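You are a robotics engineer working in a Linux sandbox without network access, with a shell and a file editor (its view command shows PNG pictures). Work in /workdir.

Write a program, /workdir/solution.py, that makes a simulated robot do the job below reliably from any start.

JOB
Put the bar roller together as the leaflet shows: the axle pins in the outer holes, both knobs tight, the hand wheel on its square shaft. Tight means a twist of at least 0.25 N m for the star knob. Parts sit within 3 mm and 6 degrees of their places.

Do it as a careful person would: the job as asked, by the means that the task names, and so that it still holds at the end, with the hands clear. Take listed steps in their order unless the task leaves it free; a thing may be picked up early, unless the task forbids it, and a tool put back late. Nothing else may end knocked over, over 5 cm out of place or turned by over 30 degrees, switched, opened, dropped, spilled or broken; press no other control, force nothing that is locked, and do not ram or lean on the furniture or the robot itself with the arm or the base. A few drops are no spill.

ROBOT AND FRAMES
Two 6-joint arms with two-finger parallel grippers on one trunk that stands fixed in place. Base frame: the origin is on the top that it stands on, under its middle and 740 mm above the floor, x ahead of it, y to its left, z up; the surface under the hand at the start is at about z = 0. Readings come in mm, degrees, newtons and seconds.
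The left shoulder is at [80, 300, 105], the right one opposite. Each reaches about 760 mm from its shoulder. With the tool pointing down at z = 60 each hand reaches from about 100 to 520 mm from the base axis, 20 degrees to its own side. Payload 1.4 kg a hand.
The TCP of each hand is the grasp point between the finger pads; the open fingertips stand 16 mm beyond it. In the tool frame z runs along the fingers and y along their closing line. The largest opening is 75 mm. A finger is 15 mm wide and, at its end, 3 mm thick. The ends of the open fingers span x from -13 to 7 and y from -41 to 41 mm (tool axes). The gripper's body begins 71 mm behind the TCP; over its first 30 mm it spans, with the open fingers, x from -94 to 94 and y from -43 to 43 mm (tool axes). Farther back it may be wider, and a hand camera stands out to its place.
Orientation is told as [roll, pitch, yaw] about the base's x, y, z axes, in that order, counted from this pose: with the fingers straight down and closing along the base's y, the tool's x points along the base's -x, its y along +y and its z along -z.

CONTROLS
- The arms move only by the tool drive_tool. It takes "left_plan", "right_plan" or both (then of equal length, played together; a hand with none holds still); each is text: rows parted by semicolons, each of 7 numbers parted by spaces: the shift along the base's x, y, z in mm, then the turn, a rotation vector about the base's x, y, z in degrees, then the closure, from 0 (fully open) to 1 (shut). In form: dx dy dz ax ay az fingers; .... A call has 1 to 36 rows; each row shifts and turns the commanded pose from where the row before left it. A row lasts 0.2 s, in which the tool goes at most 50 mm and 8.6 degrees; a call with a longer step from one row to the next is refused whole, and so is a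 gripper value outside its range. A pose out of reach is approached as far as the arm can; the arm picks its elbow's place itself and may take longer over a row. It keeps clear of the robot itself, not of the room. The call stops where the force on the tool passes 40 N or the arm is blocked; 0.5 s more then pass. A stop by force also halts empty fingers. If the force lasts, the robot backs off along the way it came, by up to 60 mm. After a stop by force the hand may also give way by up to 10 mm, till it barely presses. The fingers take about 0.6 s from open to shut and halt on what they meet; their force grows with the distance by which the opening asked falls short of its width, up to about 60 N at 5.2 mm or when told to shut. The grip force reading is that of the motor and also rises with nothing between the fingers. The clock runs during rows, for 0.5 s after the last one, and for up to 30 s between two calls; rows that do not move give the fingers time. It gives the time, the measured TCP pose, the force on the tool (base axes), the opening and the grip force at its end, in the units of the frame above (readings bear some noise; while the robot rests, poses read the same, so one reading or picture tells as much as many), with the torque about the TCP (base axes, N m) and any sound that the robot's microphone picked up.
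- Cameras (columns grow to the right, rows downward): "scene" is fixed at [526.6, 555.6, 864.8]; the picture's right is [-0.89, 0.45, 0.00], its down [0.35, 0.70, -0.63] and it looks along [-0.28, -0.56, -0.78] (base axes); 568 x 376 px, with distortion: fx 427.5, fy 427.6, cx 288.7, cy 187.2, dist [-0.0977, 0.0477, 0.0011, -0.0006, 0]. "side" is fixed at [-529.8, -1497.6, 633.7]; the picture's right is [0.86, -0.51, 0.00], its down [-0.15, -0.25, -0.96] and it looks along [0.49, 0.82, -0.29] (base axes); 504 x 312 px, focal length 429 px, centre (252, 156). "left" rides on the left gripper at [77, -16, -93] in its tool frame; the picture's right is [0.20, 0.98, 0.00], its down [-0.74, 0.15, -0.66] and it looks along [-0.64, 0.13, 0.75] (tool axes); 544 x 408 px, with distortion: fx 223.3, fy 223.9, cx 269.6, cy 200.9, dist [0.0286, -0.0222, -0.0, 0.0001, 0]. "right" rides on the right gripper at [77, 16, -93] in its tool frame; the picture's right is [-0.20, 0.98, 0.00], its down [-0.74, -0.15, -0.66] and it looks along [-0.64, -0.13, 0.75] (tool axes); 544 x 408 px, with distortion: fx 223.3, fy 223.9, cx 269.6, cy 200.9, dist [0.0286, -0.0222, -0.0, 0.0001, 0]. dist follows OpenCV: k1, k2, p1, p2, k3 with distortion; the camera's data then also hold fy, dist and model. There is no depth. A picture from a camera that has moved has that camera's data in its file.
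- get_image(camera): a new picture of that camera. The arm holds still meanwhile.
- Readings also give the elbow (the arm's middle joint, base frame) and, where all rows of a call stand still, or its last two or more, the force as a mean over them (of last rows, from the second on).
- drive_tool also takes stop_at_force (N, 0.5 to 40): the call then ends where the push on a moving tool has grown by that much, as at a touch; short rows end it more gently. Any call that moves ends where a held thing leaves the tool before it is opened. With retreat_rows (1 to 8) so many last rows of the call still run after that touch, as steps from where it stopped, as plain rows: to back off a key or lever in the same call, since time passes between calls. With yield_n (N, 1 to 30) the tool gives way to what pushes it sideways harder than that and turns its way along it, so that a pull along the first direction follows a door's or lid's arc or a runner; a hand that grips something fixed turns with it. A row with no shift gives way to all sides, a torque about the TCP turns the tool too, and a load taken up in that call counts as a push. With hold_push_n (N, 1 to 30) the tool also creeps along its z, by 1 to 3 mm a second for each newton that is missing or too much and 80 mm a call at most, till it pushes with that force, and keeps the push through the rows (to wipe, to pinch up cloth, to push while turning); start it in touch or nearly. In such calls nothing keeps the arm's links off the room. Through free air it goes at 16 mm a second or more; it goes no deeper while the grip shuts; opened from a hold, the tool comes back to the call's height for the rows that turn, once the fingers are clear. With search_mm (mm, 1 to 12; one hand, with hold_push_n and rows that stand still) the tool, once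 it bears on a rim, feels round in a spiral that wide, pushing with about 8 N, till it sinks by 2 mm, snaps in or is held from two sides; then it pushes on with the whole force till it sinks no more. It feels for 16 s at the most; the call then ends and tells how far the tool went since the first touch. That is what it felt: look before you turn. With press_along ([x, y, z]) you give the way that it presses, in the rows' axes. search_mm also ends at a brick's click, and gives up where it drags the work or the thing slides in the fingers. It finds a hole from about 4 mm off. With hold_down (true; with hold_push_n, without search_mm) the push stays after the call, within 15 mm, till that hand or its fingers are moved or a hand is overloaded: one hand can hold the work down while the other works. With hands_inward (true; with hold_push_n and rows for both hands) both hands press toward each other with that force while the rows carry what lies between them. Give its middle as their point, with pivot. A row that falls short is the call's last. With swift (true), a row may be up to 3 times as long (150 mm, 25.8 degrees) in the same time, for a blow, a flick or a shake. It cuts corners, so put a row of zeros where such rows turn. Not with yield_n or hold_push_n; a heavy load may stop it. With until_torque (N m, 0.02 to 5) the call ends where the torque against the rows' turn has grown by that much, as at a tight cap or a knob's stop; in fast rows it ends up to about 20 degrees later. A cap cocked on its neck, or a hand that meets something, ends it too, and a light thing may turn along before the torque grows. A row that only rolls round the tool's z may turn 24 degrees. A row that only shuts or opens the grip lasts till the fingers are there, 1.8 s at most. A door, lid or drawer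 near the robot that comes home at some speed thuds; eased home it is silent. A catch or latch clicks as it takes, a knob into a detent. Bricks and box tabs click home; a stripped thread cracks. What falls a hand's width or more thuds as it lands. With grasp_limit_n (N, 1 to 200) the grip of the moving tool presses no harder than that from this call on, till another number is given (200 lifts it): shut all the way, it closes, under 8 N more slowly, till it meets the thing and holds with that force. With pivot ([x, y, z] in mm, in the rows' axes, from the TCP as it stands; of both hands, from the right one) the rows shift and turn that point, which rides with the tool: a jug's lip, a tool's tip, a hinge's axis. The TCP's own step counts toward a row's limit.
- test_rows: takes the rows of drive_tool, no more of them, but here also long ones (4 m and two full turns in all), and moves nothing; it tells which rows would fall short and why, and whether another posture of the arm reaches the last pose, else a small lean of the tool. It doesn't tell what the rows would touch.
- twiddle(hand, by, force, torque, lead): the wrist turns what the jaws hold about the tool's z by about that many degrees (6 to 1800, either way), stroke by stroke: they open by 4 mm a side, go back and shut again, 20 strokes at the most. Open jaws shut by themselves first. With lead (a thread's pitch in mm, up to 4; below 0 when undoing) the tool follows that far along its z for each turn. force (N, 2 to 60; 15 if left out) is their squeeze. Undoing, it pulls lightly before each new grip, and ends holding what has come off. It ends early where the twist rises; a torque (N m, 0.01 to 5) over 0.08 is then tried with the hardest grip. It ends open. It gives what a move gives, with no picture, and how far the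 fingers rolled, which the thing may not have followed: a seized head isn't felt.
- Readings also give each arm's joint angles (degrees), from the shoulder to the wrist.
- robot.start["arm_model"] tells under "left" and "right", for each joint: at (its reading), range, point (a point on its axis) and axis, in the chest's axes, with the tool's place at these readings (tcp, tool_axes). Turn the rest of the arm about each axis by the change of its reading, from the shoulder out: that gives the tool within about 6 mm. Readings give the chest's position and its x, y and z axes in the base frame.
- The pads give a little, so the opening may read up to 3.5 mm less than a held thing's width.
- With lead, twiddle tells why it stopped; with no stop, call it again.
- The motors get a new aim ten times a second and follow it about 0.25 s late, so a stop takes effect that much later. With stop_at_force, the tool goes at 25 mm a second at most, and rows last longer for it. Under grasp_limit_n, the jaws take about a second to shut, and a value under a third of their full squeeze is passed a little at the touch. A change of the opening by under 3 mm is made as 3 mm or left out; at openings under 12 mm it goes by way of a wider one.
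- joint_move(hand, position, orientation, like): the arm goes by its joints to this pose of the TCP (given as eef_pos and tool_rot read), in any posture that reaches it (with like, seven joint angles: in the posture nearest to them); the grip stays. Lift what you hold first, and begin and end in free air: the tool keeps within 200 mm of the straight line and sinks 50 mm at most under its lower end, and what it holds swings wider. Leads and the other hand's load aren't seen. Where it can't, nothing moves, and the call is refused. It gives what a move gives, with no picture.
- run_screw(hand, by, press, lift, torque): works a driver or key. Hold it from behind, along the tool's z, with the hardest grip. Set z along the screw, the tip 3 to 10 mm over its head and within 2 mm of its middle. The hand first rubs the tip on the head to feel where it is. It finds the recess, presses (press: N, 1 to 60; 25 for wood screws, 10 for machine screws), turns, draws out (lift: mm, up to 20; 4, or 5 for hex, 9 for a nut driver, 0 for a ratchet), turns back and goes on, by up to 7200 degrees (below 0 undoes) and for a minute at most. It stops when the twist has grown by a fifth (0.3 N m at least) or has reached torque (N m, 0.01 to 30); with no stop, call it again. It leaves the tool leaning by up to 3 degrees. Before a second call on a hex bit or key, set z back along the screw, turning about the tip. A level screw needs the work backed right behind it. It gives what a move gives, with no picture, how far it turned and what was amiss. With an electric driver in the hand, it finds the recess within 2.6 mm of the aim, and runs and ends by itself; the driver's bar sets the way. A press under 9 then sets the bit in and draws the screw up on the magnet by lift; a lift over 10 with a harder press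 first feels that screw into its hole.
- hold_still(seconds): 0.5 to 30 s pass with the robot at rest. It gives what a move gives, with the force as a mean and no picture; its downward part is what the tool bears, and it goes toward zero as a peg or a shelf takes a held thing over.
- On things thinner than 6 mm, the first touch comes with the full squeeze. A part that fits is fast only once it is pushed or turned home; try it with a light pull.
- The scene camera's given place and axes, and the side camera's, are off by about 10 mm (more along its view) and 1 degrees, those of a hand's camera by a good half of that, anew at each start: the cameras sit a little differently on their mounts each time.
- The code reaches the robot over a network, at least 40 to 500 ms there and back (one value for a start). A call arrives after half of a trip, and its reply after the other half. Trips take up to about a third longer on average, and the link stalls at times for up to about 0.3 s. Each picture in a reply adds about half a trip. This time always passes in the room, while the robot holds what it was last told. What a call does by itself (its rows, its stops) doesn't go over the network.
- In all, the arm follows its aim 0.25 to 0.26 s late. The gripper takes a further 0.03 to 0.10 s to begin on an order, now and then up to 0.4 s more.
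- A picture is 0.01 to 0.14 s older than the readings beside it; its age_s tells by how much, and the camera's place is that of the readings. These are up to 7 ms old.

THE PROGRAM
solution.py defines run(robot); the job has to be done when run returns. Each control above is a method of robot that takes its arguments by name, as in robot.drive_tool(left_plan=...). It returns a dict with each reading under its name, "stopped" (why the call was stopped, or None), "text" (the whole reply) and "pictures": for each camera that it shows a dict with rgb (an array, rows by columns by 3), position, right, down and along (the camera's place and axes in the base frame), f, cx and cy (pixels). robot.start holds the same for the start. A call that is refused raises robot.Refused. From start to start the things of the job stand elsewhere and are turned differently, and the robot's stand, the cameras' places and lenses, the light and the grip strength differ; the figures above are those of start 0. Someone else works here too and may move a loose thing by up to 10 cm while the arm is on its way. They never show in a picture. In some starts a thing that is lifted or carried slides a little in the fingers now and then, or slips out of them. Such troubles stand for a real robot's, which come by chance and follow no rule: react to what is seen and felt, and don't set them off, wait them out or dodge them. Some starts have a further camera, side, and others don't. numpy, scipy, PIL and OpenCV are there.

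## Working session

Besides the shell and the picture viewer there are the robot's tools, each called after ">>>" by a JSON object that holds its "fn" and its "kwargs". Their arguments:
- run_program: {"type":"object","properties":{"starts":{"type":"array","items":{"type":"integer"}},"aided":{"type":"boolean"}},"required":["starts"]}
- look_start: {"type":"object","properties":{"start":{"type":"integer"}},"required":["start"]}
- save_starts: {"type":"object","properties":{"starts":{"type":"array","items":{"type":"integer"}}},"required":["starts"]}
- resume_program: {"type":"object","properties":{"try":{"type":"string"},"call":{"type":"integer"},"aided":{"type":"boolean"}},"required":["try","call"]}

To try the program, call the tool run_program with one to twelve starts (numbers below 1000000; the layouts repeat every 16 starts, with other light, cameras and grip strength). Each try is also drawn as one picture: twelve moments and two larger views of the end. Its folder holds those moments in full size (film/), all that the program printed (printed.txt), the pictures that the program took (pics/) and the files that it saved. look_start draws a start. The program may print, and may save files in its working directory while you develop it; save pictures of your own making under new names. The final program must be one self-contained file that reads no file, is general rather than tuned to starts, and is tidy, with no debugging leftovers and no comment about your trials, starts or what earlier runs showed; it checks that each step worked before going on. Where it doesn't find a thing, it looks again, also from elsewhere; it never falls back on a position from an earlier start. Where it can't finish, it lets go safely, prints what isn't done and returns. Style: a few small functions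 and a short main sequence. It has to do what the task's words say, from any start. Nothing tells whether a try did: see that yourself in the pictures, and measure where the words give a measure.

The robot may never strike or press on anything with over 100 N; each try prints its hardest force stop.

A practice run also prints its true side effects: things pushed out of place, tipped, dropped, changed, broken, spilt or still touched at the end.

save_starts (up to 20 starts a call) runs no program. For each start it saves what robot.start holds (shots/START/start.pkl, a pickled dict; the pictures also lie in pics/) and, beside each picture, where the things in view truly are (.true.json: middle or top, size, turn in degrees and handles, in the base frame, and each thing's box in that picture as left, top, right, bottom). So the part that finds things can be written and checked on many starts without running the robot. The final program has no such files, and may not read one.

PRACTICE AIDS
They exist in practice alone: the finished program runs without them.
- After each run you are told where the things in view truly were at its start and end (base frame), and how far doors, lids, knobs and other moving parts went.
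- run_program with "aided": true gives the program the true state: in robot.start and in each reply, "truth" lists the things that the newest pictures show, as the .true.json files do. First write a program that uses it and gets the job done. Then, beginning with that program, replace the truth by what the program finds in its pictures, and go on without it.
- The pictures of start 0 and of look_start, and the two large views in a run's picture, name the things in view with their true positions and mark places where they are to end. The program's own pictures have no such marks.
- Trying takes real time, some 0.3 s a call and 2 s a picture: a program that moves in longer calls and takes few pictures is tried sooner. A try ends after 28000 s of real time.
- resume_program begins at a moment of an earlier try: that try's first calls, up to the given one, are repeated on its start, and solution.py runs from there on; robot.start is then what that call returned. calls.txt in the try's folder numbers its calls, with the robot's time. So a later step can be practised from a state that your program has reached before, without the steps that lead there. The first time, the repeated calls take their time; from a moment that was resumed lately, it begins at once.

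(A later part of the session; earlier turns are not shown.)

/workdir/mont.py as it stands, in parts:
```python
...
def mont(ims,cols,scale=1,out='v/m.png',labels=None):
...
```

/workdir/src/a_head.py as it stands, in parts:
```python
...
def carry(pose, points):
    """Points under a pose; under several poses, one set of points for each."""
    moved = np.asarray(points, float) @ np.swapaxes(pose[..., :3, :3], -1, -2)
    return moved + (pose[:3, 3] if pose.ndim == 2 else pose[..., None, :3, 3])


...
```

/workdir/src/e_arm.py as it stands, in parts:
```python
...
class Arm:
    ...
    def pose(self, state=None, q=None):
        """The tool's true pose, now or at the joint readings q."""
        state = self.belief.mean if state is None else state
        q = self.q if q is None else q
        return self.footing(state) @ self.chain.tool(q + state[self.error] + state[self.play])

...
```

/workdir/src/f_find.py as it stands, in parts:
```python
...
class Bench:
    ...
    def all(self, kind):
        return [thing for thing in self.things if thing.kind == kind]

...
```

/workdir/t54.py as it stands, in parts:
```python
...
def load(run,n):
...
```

>>> {"fn": "run_program", "kwargs": {"starts": [45,49,50,52,54,55,72,73,74,75], "aided": true}}

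```text
start 45: the program ran to its end; ended at 509 s after 345 calls; force stops 0; side effects: none; picture: runs/039_start45/film.png
truly, at the start (base frame, mm): axle pin middle [219.0, 144.0, 39.0], turned -127.0 degrees; idle roller middle [332.0, 127.0, 15.0], turned 2.0 degrees; axle pin middle [192.0, 109.0, 39.0], turned -127.0 degrees; idle roller middle [132.0, -181.0, 15.0], turned 174.0 degrees; drive roller middle [396.0, 7.0, 51.0], turned -3.0 degrees; cover plate middle [329.0, -459.0, 15.0], turned 75.0 degrees; hand wheel middle [515.0, -411.0, 14.0], turned -165.0 degrees; star knob middle [459.0, -197.0, 11.0], turned 48.0 degrees; star knob middle [214.0, -349.0, 11.0], turned 123.0 degrees; axle block middle [179.0, 93.0, 11.0], turned -127.0 degrees; leaflet middle [604.0, -31.0, 133.0], turned -92.0 degrees
truly, at the end (base frame, mm): axle pin middle [316.0, -114.0, 46.0], turned 40.0 degrees; idle roller middle [332.0, 127.0, 15.0], turned 2.0 degrees; axle pin middle [316.0, -246.0, 46.0], turned -136.0 degrees; idle roller middle [132.0, -181.0, 15.0], turned 174.0 degrees; drive roller middle [396.0, 7.0, 51.0], turned -3.0 degrees; cover plate middle [329.0, -459.0, 15.0], turned 75.0 degrees; hand wheel middle [515.0, -411.0, 14.0], turned -165.0 degrees; star knob middle [459.0, -197.0, 11.0], turned 48.0 degrees; star knob middle [214.0, -349.0, 11.0], turned 123.0 degrees; axle block middle [178.0, 93.0, 11.0], turned -127.0 degrees
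the pin slipped out of the fingers
the pin slipped out of the fingers
PINS DONE
calls 345 sim 509 s cpu 167 s

start 49: the program ran to its end; ended at 957 s after 529 calls; force stops 0; side effects: none; picture: runs/039_start49/film.png
truly, at the start (base frame, mm): axle pin middle [170.0, 146.0, 39.0], turned -100.0 degrees; idle roller middle [325.0, 253.0, 15.0], turned -115.0 degrees; axle pin middle [163.0, 102.0, 39.0], turned -100.0 degrees; idle roller middle [366.0, -131.0, 15.0], turned 94.0 degrees; drive roller middle [338.0, -52.0, 51.0], turned 15.0 degrees; cover plate middle [93.0, -488.0, 15.0], turned 177.0 degrees; hand wheel middle [349.0, -491.0, 14.0], turned -152.0 degrees; star knob middle [44.0, -167.0, 11.0], turned -71.0 degrees; star knob middle [142.0, -246.0, 11.0], turned 77.0 degrees; leaflet middle [511.0, -67.0, 133.0], turned -90.0 degrees; axle block middle [159.0, 82.0, 11.0], turned -100.0 degrees
truly, at the end (base frame, mm): axle pin middle [190.0, 59.0, 6.0], turned -10.0 degrees; idle roller middle [325.0, 253.0, 15.0], turned -115.0 degrees; axle pin middle [216.0, -114.0, 46.0], turned 99.0 degrees; idle roller middle [366.0, -131.0, 15.0], turned 94.0 degrees; drive roller middle [338.0, -52.0, 51.0], turned 15.0 degrees; cover plate middle [93.0, -488.0, 15.0], turned 177.0 degrees; hand wheel middle [349.0, -491.0, 14.0], turned -152.0 degrees; star knob middle [44.0, -167.0, 11.0], turned -71.0 degrees; star knob middle [142.0, -246.0, 11.0], turned 77.0 degrees; axle block middle [157.0, 83.0, 11.0], turned -99.0 degrees; leaflet middle [511.0, -67.0, 133.0], turned -90.0 degrees
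the pin slipped out of the fingers
the pin slipped out of the fingers
the pin cannot be reached
the pin cannot be reached
the pin cannot be reached
the pin cannot be reached
the pin cannot be reached
the pin cannot be reached
the pin is not where it should be
RuntimeError: too many surveys
calls 529 sim 957 s cpu 347 s

start 50: the program ran to its end; ended at 813 s after 480 calls; force stops 0; side effects: none; picture: runs/039_start50/film.png
truly, at the start (base frame, mm): axle pin middle [272.0, 255.0, 39.0], turned -90.0 degrees; idle roller middle [358.0, 77.0, 15.0], turned -120.0 degrees; axle pin middle [272.0, 210.0, 39.0], turned -90.0 degrees; idle roller middle [417.0, 189.0, 15.0], turned -22.0 degrees; drive roller middle [173.0, 173.0, 51.0], turned 105.0 degrees; cover plate middle [161.0, 1.0, 15.0], turned 82.0 degrees; hand wheel middle [565.0, -229.0, 14.0], turned 20.0 degrees; star knob middle [425.0, -213.0, 11.0], turned -72.0 degrees; star knob middle [430.0, -302.0, 11.0], turned 163.0 degrees; axle block middle [272.0, 190.0, 11.0], turned -90.0 degrees; leaflet middle [563.0, 91.0, 133.0], turned -91.0 degrees
truly, at the end (base frame, mm): axle pin middle [463.0, 247.0, 6.0], turned 179.0 degrees; idle roller middle [358.0, 77.0, 15.0], turned -120.0 degrees; axle pin middle [316.0, -14.0, 46.0], turned -45.0 degrees; idle roller middle [417.0, 189.0, 15.0], turned -22.0 degrees; drive roller middle [173.0, 173.0, 51.0], turned 105.0 degrees; cover plate middle [161.0, 1.0, 15.0], turned 82.0 degrees; hand wheel middle [565.0, -229.0, 14.0], turned 20.0 degrees; star knob middle [425.0, -213.0, 11.0], turned -72.0 degrees; star knob middle [430.0, -302.0, 11.0], turned 163.0 degrees; axle block middle [272.0, 189.0, 11.0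], turned -90.0 degrees; leaflet middle [563.0, 91.0, 133.0], turned -91.0 degrees
the pin slipped out of the fingers
the pin slipped out of the fingers
the pin cannot be reached
the pin is not where it should be
the pin cannot be reached
the pin cannot be reached
the pin cannot be reached
the pin cannot be reached
the pin is not where it should be
RuntimeError: too many surveys
calls 480 sim 813 s cpu 334 s

start 52: the program ran to its end; ended at 449 s after 281 calls; force stops 0; side effects: none; picture: runs/039_start52/film.png
truly, at the start (base frame, mm): axle pin middle [191.0, 157.0, 39.0], turned -96.0 degrees; idle roller middle [411.0, 219.0, 15.0], turned 44.0 degrees; axle pin middle [186.0, 112.0, 39.0], turned -96.0 degrees; idle roller middle [200.0, -41.0, 15.0], turned 176.0 degrees; drive roller middle [356.0, 4.0, 51.0], turned -15.0 degrees; cover plate middle [266.0, -465.0, 15.0], turned 94.0 degrees; hand wheel middle [506.0, -495.0, 14.0], turned -146.0 degrees; star knob middle [374.0, -210.0, 11.0], turned -90.0 degrees; star knob middle [139.0, -174.0, 11.0], turned -78.0 degrees; leaflet middle [527.0, -94.0, 133.0], turned -87.0 degrees; axle block middle [184.0, 92.0, 11.0], turned -96.0 degrees
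truly, at the end (base frame, mm): axle pin middle [266.0, -246.0, 46.0], turned 107.0 degrees; idle roller middle [411.0, 219.0, 15.0], turned 44.0 degrees; axle pin middle [266.0, -114.0, 46.0], turned 165.0 degrees; idle roller middle [200.0, -41.0, 15.0], turned 176.0 degrees; drive roller middle [356.0, 4.0, 51.0], turned -15.0 degrees; cover plate middle [266.0, -465.0, 15.0], turned 94.0 degrees; hand wheel middle [506.0, -495.0, 14.0], turned -146.0 degrees; star knob middle [374.0, -210.0, 11.0], turned -90.0 degrees; star knob middle [139.0, -174.0, 11.0], turned -78.0 degrees; axle block middle [184.0, 92.0, 11.0], turned -96.0 degrees; leaflet middle [527.0, -94.0, 133.0], turned -87.0 degrees
the pin slipped out of the fingers
the pin slipped out of the fingers
PINS DONE
calls 281 sim 449 s cpu 129 s

start 54: the program ran to its end; ended at 906 s after 536 calls; force stops 0; side effects: none; picture: runs/039_start54/film.png
truly, at the start (base frame, mm): axle pin middle [219.0, 244.0, 39.0], turned -92.0 degrees; idle roller middle [334.0, 254.0, 15.0], turned 140.0 degrees; axle pin middle [217.0, 199.0, 39.0], turned -92.0 degrees; idle roller middle [243.0, 26.0, 15.0], turned 177.0 degrees; drive roller middle [104.0, 23.0, 51.0], turned 124.0 degrees; cover plate middle [267.0, -340.0, 15.0], turned -61.0 degrees; hand wheel middle [582.0, -230.0, 14.0], turned 11.0 degrees; star knob middle [124.0, -133.0, 11.0], turned 177.0 degrees; star knob middle [252.0, -64.0, 11.0], turned -140.0 degrees; axle block middle [217.0, 179.0, 11.0], turned -92.0 degrees; leaflet middle [607.0, 113.0, 133.0], turned -89.0 degrees
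truly, at the end (base frame, mm): axle pin middle [307.0, 248.0, 6.0], turned 3.0 degrees; idle roller middle [335.0, 254.0, 15.0], turned 141.0 degrees; axle pin middle [316.0, -14.0, 46.0], turned -92.0 degrees; idle roller middle [243.0, 26.0, 15.0], turned 177.0 degrees; drive roller middle [104.0, 23.0, 51.0], turned 124.0 degrees; cover plate middle [273.0, -338.0, 15.0], turned -65.0 degrees; hand wheel middle [582.0, -230.0, 14.0], turned 11.0 degrees; star knob middle [124.0, -133.0, 11.0], turned 177.0 degrees; star knob middle [252.0, -64.0, 11.0], turned -140.0 degrees; axle block middle [216.0, 179.0, 11.0], turned -91.0 degrees; leaflet middle [607.0, 113.0, 133.0], turned -89.0 degrees
the pin slipped out of the fingers
the pin slipped out of the fingers
the pin cannot be reached
the pin cannot be reached
the pin cannot be reached
the pin cannot be reached
the pin cannot be reached
the fingers missed the pin
the pin cannot be reached
RuntimeError: too many surveys
calls 536 sim 906 s cpu 350 s

start 55: the program ran to its end; ended at 898 s after 466 calls; force stops 0; side effects: none; picture: runs/039_start55/film.png
truly, at the start (base frame, mm): axle pin middle [369.0, 337.0, 39.0], turned -97.0 degrees; idle roller middle [256.0, 195.0, 15.0], turned 176.0 degrees; axle pin middle [363.0, 293.0, 39.0], turned -97.0 degrees; idle roller middle [207.0, 104.0, 15.0], turned -82.0 degrees; drive roller middle [147.0, -18.0, 51.0], turned -123.0 degrees; cover plate middle [276.0, -391.0, 15.0], turned 173.0 degrees; hand wheel middle [549.0, -243.0, 14.0], turned 144.0 degrees; star knob middle [214.0, -263.0, 11.0], turned -43.0 degrees; star knob middle [94.0, -95.0, 11.0], turned -112.0 degrees; axle block middle [361.0, 273.0, 11.0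], turned -97.0 degrees; leaflet middle [544.0, 95.0, 133.0], turned -94.0 degrees
truly, at the end (base frame, mm): axle pin middle [394.0, 233.0, 6.0], turned 173.0 degrees; idle roller middle [256.0, 195.0, 15.0], turned 176.0 degrees; axle pin middle [316.0, 86.0, 46.0], turned 93.0 degrees; idle roller middle [207.0, 104.0, 15.0], turned -82.0 degrees; drive roller middle [147.0, -18.0, 51.0], turned -123.0 degrees; cover plate middle [276.0, -391.0, 15.0], turned 173.0 degrees; hand wheel middle [549.0, -243.0, 14.0], turned 144.0 degrees; star knob middle [214.0, -263.0, 11.0], turned -43.0 degrees; star knob middle [94.0, -95.0, 11.0], turned -112.0 degrees; axle block middle [361.0, 273.0, 11.0], turned -97.0 degrees; leaflet middle [545.0, 94.0, 133.0], turned -94.0 degrees
the pin slipped out of the fingers
the pin slipped out of the fingers
the pin cannot be reached
the pin cannot be reached
the pin cannot be reached
the pin cannot be reached
the pin cannot be reached
the pin cannot be reached
the pin cannot be reached
RuntimeError: too many surveys
calls 466 sim 898 s cpu 288 s

start 72: the program ran to its end; ended at 1053 s after 550 calls; force stops 0; side effects: none; picture: runs/039_start72/film.png
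truly, at the start (base frame, mm): axle pin middle [317.0, 167.0, 39.0], turned -108.0 degrees; idle roller middle [452.0, 195.0, 15.0], turned 129.0 degrees; axle pin middle [304.0, 124.0, 39.0], turned -108.0 degrees; idle roller middle [73.0, -119.0, 15.0], turned 87.0 degrees; drive roller middle [382.0, 21.0, 22.0], turned 74.0 degrees; cover plate middle [219.0, -442.0, 15.0], turned -6.0 degrees; hand wheel middle [498.0, -422.0, 14.0], turned -44.0 degrees; star knob middle [144.0, -330.0, 11.0], turned 1.0 degrees; star knob middle [231.0, -220.0, 11.0], turned -12.0 degrees; axle block middle [298.0, 105.0, 11.0], turned -108.0 degrees; leaflet middle [556.0, -69.0, 133.0], turned -88.0 degrees
truly, at the end (base frame, mm): axle pin middle [316.0, -114.0, 46.0], turned 66.0 degrees; idle roller middle [452.0, 195.0, 15.0], turned 129.0 degrees; axle pin middle [321.0, 37.0, 6.0], turned -15.0 degrees; idle roller middle [73.0, -119.0, 15.0], turned 87.0 degrees; drive roller middle [378.0, 7.0, 22.0], turned 74.0 degrees; cover plate middle [214.0, -447.0, 15.0], turned 1.0 degrees; hand wheel middle [498.0, -422.0, 14.0], turned -44.0 degrees; star knob middle [144.0, -330.0, 11.0], turned 1.0 degrees; star knob middle [231.0, -220.0, 11.0], turned -12.0 degrees; axle block middle [297.0, 104.0, 11.0], turned -108.0 degrees; leaflet middle [556.0, -69.0, 133.0], turned -88.0 degrees
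the pin slipped out of the fingers
the pin slipped out of the fingers
the pin cannot be reached
the pin cannot be reached
the pin is not where it should be
the fingers missed the pin
the pin is not where it should be
the pin is not where it should be
the pin cannot be reached
RuntimeError: too many surveys
calls 550 sim 1053 s cpu 405 s

start 73: the program ran to its end; ended at 536 s after 329 calls; force stops 0; side effects: none; picture: runs/039_start73/film.png
truly, at the start (base frame, mm): axle pin middle [109.0, 98.0, 39.0], turned -57.0 degrees; idle roller middle [334.0, 68.0, 15.0], turned 155.0 degrees; axle pin middle [134.0, 60.0, 39.0], turned -57.0 degrees; idle roller middle [446.0, -222.0, 15.0], turned 124.0 degrees; drive roller middle [365.0, -23.0, 51.0], turned -70.0 degrees; cover plate middle [371.0, -423.0, 15.0], turned 91.0 degrees; hand wheel middle [582.0, -401.0, 14.0], turned -12.0 degrees; star knob middle [160.0, -345.0, 11.0], turned -163.0 degrees; star knob middle [145.0, -479.0, 11.0], turned -108.0 degrees; axle block middle [145.0, 44.0, 11.0], turned -57.0 degrees; leaflet middle [606.0, -60.0, 133.0], turned -90.0 degrees
truly, at the end (base frame, mm): axle pin middle [316.0, -114.0, 46.0], turned -141.0 degrees; idle roller middle [334.0, 68.0, 15.0], turned 155.0 degrees; axle pin middle [316.0, -246.0, 46.0], turned -92.0 degrees; idle roller middle [446.0, -222.0, 15.0], turned 124.0 degrees; drive roller middle [365.0, -23.0, 51.0], turned -70.0 degrees; cover plate middle [371.0, -423.0, 15.0], turned 91.0 degrees; hand wheel middle [582.0, -401.0, 14.0], turned -12.0 degrees; star knob middle [160.0, -345.0, 11.0], turned -163.0 degrees; star knob middle [145.0, -479.0, 11.0], turned -108.0 degrees; axle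 block middle [145.0, 44.0, 11.0], turned -57.0 degrees
the pin slipped out of the fingers
the pin slipped out of the fingers
the pin cannot be reached
PINS DONE
calls 329 sim 536 s cpu 202 s

start 74: the program ran to its end; ended at 787 s after 450 calls; force stops 0; side effects: none; picture: runs/039_start74/film.png
truly, at the start (base frame, mm): axle pin middle [219.0, 241.0, 39.0], turned -82.0 degrees; idle roller middle [230.0, -77.0, 15.0], turned 9.0 degrees; axle pin middle [225.0, 197.0, 39.0], turned -82.0 degrees; idle roller middle [464.0, 23.0, 15.0], turned 21.0 degrees; drive roller middle [368.0, 140.0, 51.0], turned 36.0 degrees; cover plate middle [230.0, -305.0, 15.0], turned -3.0 degrees; hand wheel middle [474.0, -328.0, 14.0], turned -104.0 degrees; star knob middle [116.0, -17.0, 11.0], turned 73.0 degrees; star knob middle [455.0, -190.0, 11.0], turned -168.0 degrees; axle block middle [228.0, 177.0, 11.0], turned -82.0 degrees; leaflet middle [607.0, 27.0, 133.0], turned -90.0 degrees
truly, at the end (base frame, mm): axle pin middle [316.0, -14.0, 46.0], turned -80.0 degrees; idle roller middle [230.0, -77.0, 15.0], turned 9.0 degrees; axle pin middle [316.0, -146.0, 46.0], turned -99.0 degrees; idle roller middle [464.0, 23.0, 15.0], turned 21.0 degrees; drive roller middle [437.0, 125.0, 22.0], turned 78.0 degrees; cover plate middle [230.0, -305.0, 15.0], turned -3.0 degrees; hand wheel middle [474.0, -328.0, 14.0], turned -104.0 degrees; star knob middle [116.0, -17.0, 11.0], turned 73.0 degrees; star knob middle [455.0, -190.0, 11.0], turned -168.0 degrees; axle block middle [228.0, 177.0, 11.0], turned -81.0 degrees
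the pin slipped out of the fingers
the pin slipped out of the fingers
the pin is not where it should be
PINS DONE
calls 450 sim 787 s cpu 326 s

start 75: the program ran to its end; ended at 552 s after 383 calls; force stops 0; side effects: none; picture: runs/039_start75/film.png
truly, at the start (base frame, mm): axle pin middle [246.0, 244.0, 39.0], turned -114.0 degrees; idle roller middle [457.0, -22.0, 15.0], turned -144.0 degrees; axle pin middle [228.0, 203.0, 39.0], turned -114.0 degrees; idle roller middle [343.0, 126.0, 15.0], turned 176.0 degrees; drive roller middle [182.0, -16.0, 51.0], turned -36.0 degrees; cover plate middle [261.0, -393.0, 15.0], turned -122.0 degrees; hand wheel middle [469.0, -312.0, 14.0], turned 178.0 degrees; star knob middle [467.0, -105.0, 11.0], turned -79.0 degrees; star knob middle [424.0, -198.0, 11.0], turned -151.0 degrees; axle block middle [220.0, 185.0, 11.0], turned -114.0 degrees; leaflet middle [606.0, 40.0, 133.0], turned -90.0 degrees
truly, at the end (base frame, mm): axle pin middle [316.0, -146.0, 46.0], turned 126.0 degrees; idle roller middle [457.0, -22.0, 15.0], turned -144.0 degrees; axle pin middle [316.0, -14.0, 46.0], turned 99.0 degrees; idle roller middle [343.0, 126.0, 15.0], turned 176.0 degrees; drive roller middle [182.0, -16.0, 51.0], turned -36.0 degrees; cover plate middle [261.0, -393.0, 15.0], turned -122.0 degrees; hand wheel middle [469.0, -312.0, 14.0], turned 178.0 degrees; star knob middle [467.0, -105.0, 11.0], turned -79.0 degrees; star knob middle [424.0, -198.0, 11.0], turned -151.0 degrees; axle block middle [218.0, 185.0, 11.0], turned -114.0 degrees
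the pin slipped out of the fingers
the pin slipped out of the fingers
the pin is not where it should be
PINS DONE
calls 383 sim 552 s cpu 172 s
```

```bash
cd /workdir && cat t54.py t55.py; for s in 49 50 54 55 72; do echo == $s; grep -E "PRINT|find pin|plan pin|CHAOS|refused" runs/039_start$s/log.txt | tail -22 | head -14 | sed -E 's/^\[([0-9]+) [0-9]+s\]/\1/; s/ +/ /g' | cut -c1-170; done
```

```text
from S import *
import S,sys,time
def load(run,n):
    st=pickle.load(open(f'runs/{run}/ck{n}.pkl','rb')); b=Bench.__new__(Bench); b.belief=Belief()
    b.arms=[Arm.__new__(Arm) for _ in st['arms']]; b.things=[Thing.__new__(Thing) for _ in st['things']]; b.base=b.things[0]; b.surveys=1; b.leeway=0; b.failed=defaultdict(list)
    vars(b.belief).update(st['belief'])
    for a,d,c in zip(b.arms,st['arms'],st['chains']):
        a.answers={}; vars(a).update(d); a.belief=b.belief; a.chain=Chain.__new__(Chain); vars(a.chain).update(c); a.load,a.task=[None if d[k] is None else b.things[d[k]] for k in('load','task')]
    for t,d in zip(b.things,st['things']):
        t.doubt=ON_TABLE; vars(t).update(d); t.belief=b.belief; t.shape=SHAPES[t.kind]; t.parent=None if d['parent'] is None else (b.things+b.arms)[d['parent']]
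    return b
Arm.grip=lambda *a:None
Arm.permits=lambda arm,tools: self_gap(arm,arm.joints(tools),np.r_[gripper_shape(48).skin,CAMERA.skin*[1,np.sign(arm.mount[1,3]),1]]).min()>8
if __name__=='__main__':
  for run,n,kind in (('031_start44',1641,'knob'),('031_start45',512,'pin'),('031_start44',840,'drive roller')):
    b=load(run,n)
    for t in b.things: print('  ',t.kind,t.known,t.home,step_of(t.pose())*D6)
    part=[t for t in b.all(kind) if not t.home][0]
    for spare in (16,10,6):
        S.SPARE=spare; t0=time.time()
        p=picks(rooms_of(b,part),part,part.pose(),True if kind=='knob' else False)
        print(run,spare,len(p),[(round(c,1),r.arm.hand,round(lean_of(DOWN@g))) for c,r,g in p[:4]],time.time()-t0)
from t54 import *
from collections import Counter
def why(room,q,opening,near,far):
    arm=room.arm; ok=arm.chain.margin(q)>3; q=np.where(ok[:,None],q,PARK); tool=arm.pose(q=q)
    tips,body=hand_skin(arm,opening); _,fore,hand=limbs(arm,q)
    c=np.array([ok,room.above(carry(tool,tips),near-1.5),room.above(carry(tool,body),far-6),room.above(fore,48),room.other.query(np.concatenate([fore,hand],1))[0].min(1)>98+far,self_gap(arm,q,np.r_[tips,body])>far-4]).T
    return ['J' if not r[0] else ''.join(n for n,v in zip('JTBFOS',r) if not v) for r in c]
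for run,n,kind in (('033_start52',207,'pin'),('033_start55',385,'pin'),('033_start54',214,'pin')):
  b=load(run,n); part=[t for t in b.all(kind) if not t.home][0]; b.leeway=6
  print([(t.kind,(step_of(t.pose())*D6)[[0,1,5]].round()) for t in b.things if t.kind in('leaflet','block','base')])
  for flip in (0,1):
    if flip: part.put(part.pose()@shift(z=68)@DOWN,ON_TABLE)
    pose=part.pose(); print(run,kind,pose[:3,3],pose[:3,2],len(picks(rooms_of(b,part),part,pose)))
    for full,empty in rooms_of(b,part):
      for spare in (16,):
        C=Counter(); H=Counter()
        for tilt in range(-105,106,5):
            g=grasps_of(part,pose,range(0,360,15),tilt,0); T=pose@g
            lo=why(full,full.arm.joints(T),JOBS[kind].width+spare,2.5,7); hi=why(full,full.arm.joints(shift(z=rise_over(part,pose,g[0]))@T),JOBS[kind].width+spare,7,10)
            C.update(a+'/'+c for a,c in zip(lo,hi) if a!='J')
        print('  ',full.arm.hand,spare,sorted(C.items(),key=lambda x:len(x[0]))[:12])
== 49
119 CHAOS pin [ -1.3 200.1 72.2]
121 PRINT the pin slipped out of the fingers
163 find pin True [183.7 94.6 6. 76. 64.7 -76. ] TRUE 190 59 z-1 t90 | 271 67 z-2 t90
163 find pin True [249.1 37.7 6. -56.3 76.6 56.3] TRUE 190 59 z-1 t90 | 271 67 z-2 t90
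168 plan pin left 5.7 tilt 55 RELAY [ 210. 60. 0. -0. -0. -120.]
220 plan pin right 1.7 tilt 15 
262 PRINT the pin cannot be reached
304 find pin True [172.6 26.9 6. -62.2 73.6 62.2] TRUE 190 59 z-1 t90 | 216 -114 z12 t180
304 PRINT the pin cannot be reached
346 find pin True [172.9 25.8 5.8 -61.8 71.9 62.1] TRUE 190 59 z-1 t90 | 216 -114 z12 t180
346 PRINT the pin cannot be reached
388 find pin True [174.3 30.1 10.5 -67.8 75.7 59.4] TRUE 190 59 z-1 t90 | 216 -114 z12 t180
388 PRINT the pin cannot be reached
430 find pin True [184.3 94.6 6. 76. 64.7 -76. ] TRUE 190 59 z-1 t90 | 216 -114 z12 t180
== 50
103 plan pin left 1.8 tilt 10 
142 plan pin left 3.9 tilt 25 
156 CHAOS pin [ -4.7 284.9 109. ]
158 PRINT the pin slipped out of the fingers
200 find pin True [450.3 227.3 6. -70.5 68.5 70.5] TRUE 316 -14 z12 t0 | 463 247 z-2 t90
200 PRINT the pin cannot be reached
242 find pin True [ 299.2 -178. 9.1 0.8 0.2 0.1] TRUE 316 -14 z12 t0 | 463 247 z-2 t90
245 plan pin right 1.0 tilt 10 
255 PRINT the pin is not where it should be
299 find pin True [445.6 295.5 6. 67.8 70.2 -67.8] TRUE 316 -14 z12 t0 | 463 247 z-2 t90
299 PRINT the pin cannot be reached
341 find pin True [387.5 -21.3 14.1 68.1 68.7 -69.6] TRUE 316 -14 z12 t0 | 463 247 z-2 t90
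341 PRINT the pin cannot be reached
383 find pin True [446.4 295.8 6. 68.5 69.8 -68.5] TRUE 316 -14 z12 t0 | 463 247 z-2 t90
== 54
107 plan pin left 2.0 tilt 15 
122 CHAOS pin [-31.9 241.8 72.7]
124 PRINT the pin slipped out of the fingers
166 find pin True [309.3 208. 6. -71.1 68.1 71.1] TRUE 299 131 z-1 t90 | 307 248 z0 t90
171 plan pin left 8.9 tilt 45 RELAY [ 170. 20. 0. -0. -0. -150.]
218 plan pin right 1.4 tilt 10 
255 PRINT the pin cannot be reached
297 find pin True [307.3 275.2 6. 67.5 70.4 -67.5] TRUE 307 248 z0 t90 | 316 -14 z12 t180
297 PRINT the pin cannot be reached
339 find pin True [308.4 275.5 6. 69.8 69. -69.8] TRUE 307 248 z0 t90 | 316 -14 z12 t180
339 PRINT the pin cannot be reached
381 find pin True [310.4 207.8 6. -71.3 68. 71.3] TRUE 307 248 z0 t90 | 316 -14 z12 t180
381 PRINT the pin cannot be reached
423 find pin True [308.7 275.6 6. 69.8 68.9 -69.8] TRUE 307 248 z0 t90 | 316 -14 z12 t180
== 55
60 PRINT the pin slipped out of the fingers
102 find pin True [366.5 288.5 4.9 -0. 0.2 -98.2] TRUE 363 292 z5 t0 | 369 337 z5 t0
105 plan pin left 1.7 tilt 15 
153 plan pin left 2.3 tilt 10 
166 CHAOS pin [ 83.7 195.8 89.7]
168 PRINT the pin slipped out of the fingers
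210 find pin True [401.4 261.1 6. 75.6 65. -75.5] TRUE 316 86 z12 t0 | 394 233 z-2 t90
210 PRINT the pin cannot be reached
252 find pin True [391. 194.1 6. -63.1 73. 63.1] TRUE 316 86 z12 t0 | 394 233 z-2 t90
252 PRINT the pin cannot be reached
294 find pin True [401.3 260.9 6. 75.5 65.1 -75.5] TRUE 316 86 z12 t0 | 394 233 z-2 t90
294 PRINT the pin cannot be reached
336 find pin True [391.3 194.2 6. -62.9 73.1 62.9] TRUE 316 86 z12 t0 | 394 233 z-2 t90
336 PRINT the pin cannot be reached
== 72
122 PRINT the pin slipped out of the fingers
164 find pin True [ 423.1 84.2 6. -109.2 31.2 109.2] TRUE 321 37 z0 t90 | 397 103 z-2 t90
168 plan pin left 6.2 tilt 50 RELAY [ 170. 100. 0. -0. -0. -120.]
202 plan pin right 1.2 tilt 10 
242 PRINT the pin cannot be reached
284 find pin True [307.1 7.4 10.3 -56.1 77. 59.7] TRUE 316 -114 z12 t180 | 321 37 z0 t90
284 PRINT the pin cannot be reached
326 find pin True [ 363.7 -259. 32.9 -5.6 -4.8 0. ] TRUE 316 -114 z12 t180 | 321 37 z0 t90
329 plan pin right 1.1 tilt 10 
339 PRINT the pin is not where it should be
383 find pin True [ 171.7 -452.9 20.5 -1.8 78.3 2.2] TRUE 316 -114 z12 t180 | 321 37 z0 t90
387 plan pin right 4.9 tilt 55 RELAY [170. -20. 0. 0. 0. 135.]
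402 PRINT the fingers missed the pin
451 plan pin right 6.1 tilt 55 RELAY [210. 60. 0. 0. 0. 0.]
```

```bash
cd /workdir && sed -i "s/^for run,n,kind in .*/for run,n,kind in eval(sys.argv[1]):/" t55.py && cat > t65.py <<'E'
from t54 import *
ims=[]
for run,n in eval(sys.argv[1]):
    b=load(run,n); im=np.full((450,450,3),255,np.uint8); part=[t for t in b.all('pin') if not t.home][0]; c=part.pose()[:2,3]
    for t in b.things:
        if t.known or t is part:
            for corners,_,_ in t.shape.solids:
                p=(carry(t.pose(),corners)[:,:2]-c)[:,::-1]*-1.3+225
                cv2.polylines(im,[cv2.convexHull(p.astype(np.int32))],True,(0,0,255) if t is part else (0,0,0))
    ims.append(im)
mont(ims,3,labels=[r for r,n in eval(sys.argv[1])])
E
L="(('039_start49',262,'pin'),('039_start50',200,'pin'),('039_start54',255,'pin'),('039_start55',210,'pin'),('039_start72',242,'pin'))"; python3 t55.py "$L" | cut -c1-260; python3 t65.py "[x[:2] for x in $L]"
```

```text
[('base', array([ 209., -178.,    1.])), ('leaflet', array([405., -61.,   1.])), ('block', array([149.,  83., -99.]))]
039_start49 pin [183.77  94.65   6.01] [-0.16 -0.99  0.  ] 0
   left 16 [('T/', 34), ('T/J', 2), ('TB/', 4), ('TF/', 4), ('TB/J', 5), ('TF/F', 5), ('TF/J', 1), ('TBF/J', 4), ('TBF/F', 20), ('TBF/BF', 9)]
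   right 16 [('T/', 60), ('T/J', 4), ('T/O', 2), ('TB/', 9), ('TF/', 4), ('TB/O', 1), ('TF/J', 1), ('TF/F', 16), ('TBF/', 3), ('TB/B', 8), ('TBO/J', 1), ('TBF/F', 40)]
039_start49 pin [172.91  27.52   6.03] [ 0.16  0.99 -0.  ] 0
   left 16 [('T/', 89), ('T/J', 5), ('TF/', 1), ('TB/', 34), ('TF/F', 2), ('TF/J', 2), ('TBF/', 7), ('TB/B', 8), ('TB/J', 3), ('TBF/F', 19), ('TBF/J', 10), ('TBF/B', 15)]
   right 16 [('T/', 17), ('T/J', 3), ('T/O', 3), ('TO/J', 3), ('TO/O', 5), ('TBO/O', 2), ('TBF/F', 6), ('TBF/BF', 2), ('TBF/FO', 1), ('TBFO/BFO', 1)]
[('base', array([309., -70.,   2.])), ('leaflet', array([454., 106.,   1.])), ('block', array([258., 199., -88.]))]
039_start50 pin [450.34 227.28   6.01] [-0.03  1.   -0.  ] 0
   left 16 [('T/', 59), ('TB/', 63), ('T/T', 9), ('TBF/', 12), ('TB/J', 4), ('TB/B', 6), ('TBF/B', 18), ('TBF/J', 21), ('TBF/T', 1), ('TBF/BF', 9), ('TBF/TB', 5), ('TBF/TBF', 11)]
   right 16 [('TBF/B', 3), ('TBF/BF', 5), ('TBF/TBF', 3)]
039_start50 pin [448.35 295.25   6.  ] [ 0.03 -1.    0.  ] 0
   left 16 [('T/', 36), ('T/T', 1), ('TB/', 41), ('TBF/', 11), ('TB/B', 3), ('TB/T', 1), ('TBF/J', 11), ('TBF/B', 14), ('TB/TB', 1), ('TBF/BF', 14), ('TBF/TB', 3), ('TBF/TBF', 21)]
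   right 16 [('T/', 1), ('TB/', 17), ('TB/J', 3), ('TBF/', 3), ('TB/B', 5), ('TBF/B', 17), ('TBF/J', 2), ('TBF/TB', 11), ('TBF/BF', 37), ('TBF/TBF', 165)]
[('base', array([309., -87.,  -2.])), ('leaflet', array([506.,  98.,  -0.])), ('block', array([217., 175., -93.]))]
039_start54 pin [309.45 208.23   6.01] [-0.04  1.    0.  ] 0
   left 16 [('T/', 98), ('TB/', 21), ('T/T', 16), ('T/J', 19), ('TBF/', 3), ('TB/J', 3), ('TB/B', 1), ('TB/T', 3), ('TBF/T', 2), ('TBF/J', 10), ('TBF/B', 12), ('TB/TB', 2)]
   right 16 [('TBF/BF', 3), ('TBFO/O', 1), ('TBF/BFO', 1), ('TBFO/BFO', 3), ('TBFO/TFO', 2)]
039_start54 pin [306.58 276.17   6.01] [ 0.04 -1.   -0.  ] 0
   left 16 [('T/', 74), ('TB/', 14), ('T/T', 3), ('T/J', 9), ('TB/J', 3), ('TBF/', 12), ('TBF/J', 9), ('TBF/B', 4), ('TBF/F', 2), ('TBF/BF', 11), ('TBF/TBF', 6)]
   right 16 [('T/', 11), ('T/J', 1), ('T/O', 8), ('TB/', 20), ('T/T', 2), ('TO/O', 9), ('TO/J', 1), ('TB/O', 9), ('TBF/', 11), ('TB/B', 12), ('TBF/T', 1), ('TBF/B', 18)]
[('base', array([316.,  16.,  -1.])), ('leaflet', array([448.,  94.,  -4.])), ('block', array([364., 269., -98.]))]
039_start55 pin [401.39 261.13   5.99] [-0.15 -0.99 -0.  ] 0
   left 16 [('T/', 55), ('TB/', 34), ('T/J', 4), ('TBF/', 10), ('TB/B', 1), ('TBF/B', 6), ('TBF/J', 7), ('TBF/F', 2), ('TBF/BF', 49), ('TBF/TBF', 2)]
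   right 16 [('T/J', 1), ('TB/', 1), ('TB/O', 1), ('TB/B', 21), ('TB/J', 1), ('TBF/O', 2), ('TBO/O', 1), ('TB/BO', 1), ('TBF/B', 32), ('TBFO/O', 2), ('TBF/FO', 1), ('TBF/BO', 2)]
039_start55 pin [391.27 193.88   5.97] [0.15 0.99 0.  ] 0
   left 16 [('T/', 79), ('TB/', 46), ('T/J', 4), ('TF/', 1), ('TBF/', 9), ('TF/J', 1), ('TB/J', 2), ('TBF/B', 24), ('TBF/J', 4), ('TBF/BF', 13), ('TBF/TB', 2), ('TBF/TBF', 9)]
   right 16 [('TBF/TBF', 5)]
[('base', array([ 312., -179.,   -0.])), ('leaflet', array([454., -71.,   2.])), ('block', array([ 295.,  106., -108.]))]
039_start72 pin [326.62  70.53   5.99] [-0.28 -0.96 -0.  ] 0
   left 16 [('T/', 34), ('TB/', 25), ('T/J', 3), ('TB/J', 2), ('TBF/', 12), ('TB/B', 5), ('TBF/B', 7), ('TBF/J', 4), ('TBF/F', 2), ('TBF/BF', 2), ('TBF/TBF', 1)]
   right 16 [('T/', 48), ('T/J', 3), ('TB/', 40), ('TB/J', 3), ('TBF/', 21), ('TB/B', 10), ('TBF/J', 2), ('TBF/B', 7), ('TBF/F', 2), ('TBF/TB', 2), ('TBF/BF', 24), ('TBF/TBF', 12)]
039_start72 pin [307.73   5.2    5.97] [0.28 0.96 0.  ] 0
   left 16 [('T/', 71), ('TB/', 58), ('T/J', 7), ('TB/J', 2), ('TBF/', 11), ('TB/B', 12), ('TF/J', 1), ('TBF/B', 55), ('TBF/J', 5), ('TBF/BF', 30), ('TBF/TBF', 28)]
   right 16 [('T/', 17), ('T/J', 3), ('TB/', 10), ('TB/J', 2), ('TBF/', 1), ('TBF/B', 4), ('TBF/TB', 2)]
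```

View /workdir/v/m.png

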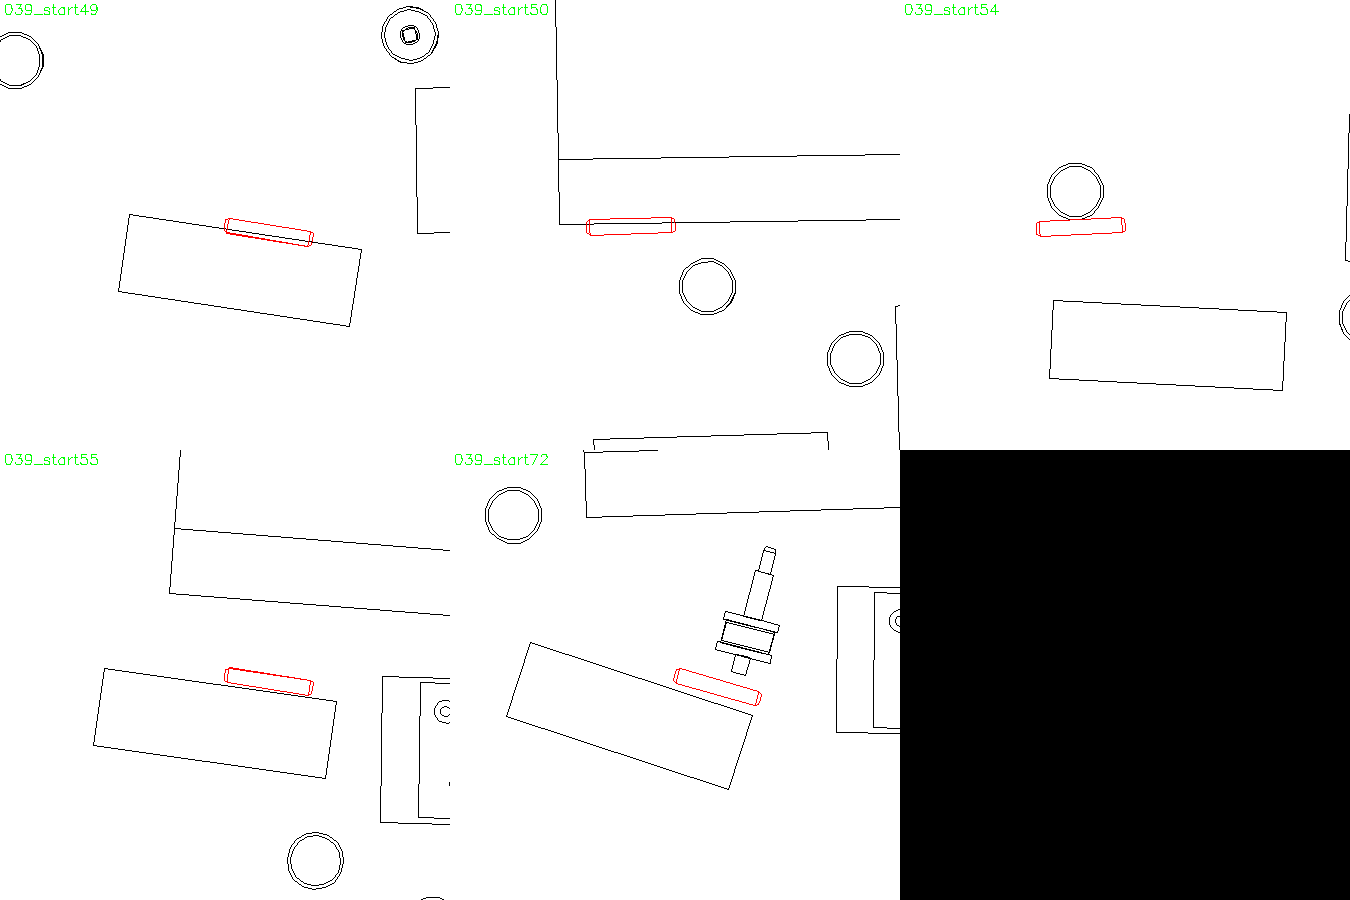

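```bash
cd /workdir && ls -d runs/01[2-9]_* runs/02* runs/030* runs/036* runs/038* | wc -l; grep -H "slipped" runs/01[2-9]_*/printed.txt runs/02*/printed.txt runs/030*/printed.txt runs/036*/printed.txt runs/038*/printed.txt | sed 's/runs.//; s/.printed.txt//' | uniq -c
```

```text
91
      1 021_start1:<run_path>.Trouble: the knob slipped out of the fingers
      1 023_start9:the pin slipped out of the fingers
      1 027_start20:the wheel slipped out of the fingers
      1 027_start28:the idle roller slipped out of the fingers
      1 028_start28:the drive roller slipped out of the fingers
      1 028_start29:the drive roller slipped out of the fingers
      1 028_start31:the pin slipped out of the fingers
      1 030_start21:the idle roller slipped out of the fingers
      1 038_start101:the idle roller slipped out of the fingers
```

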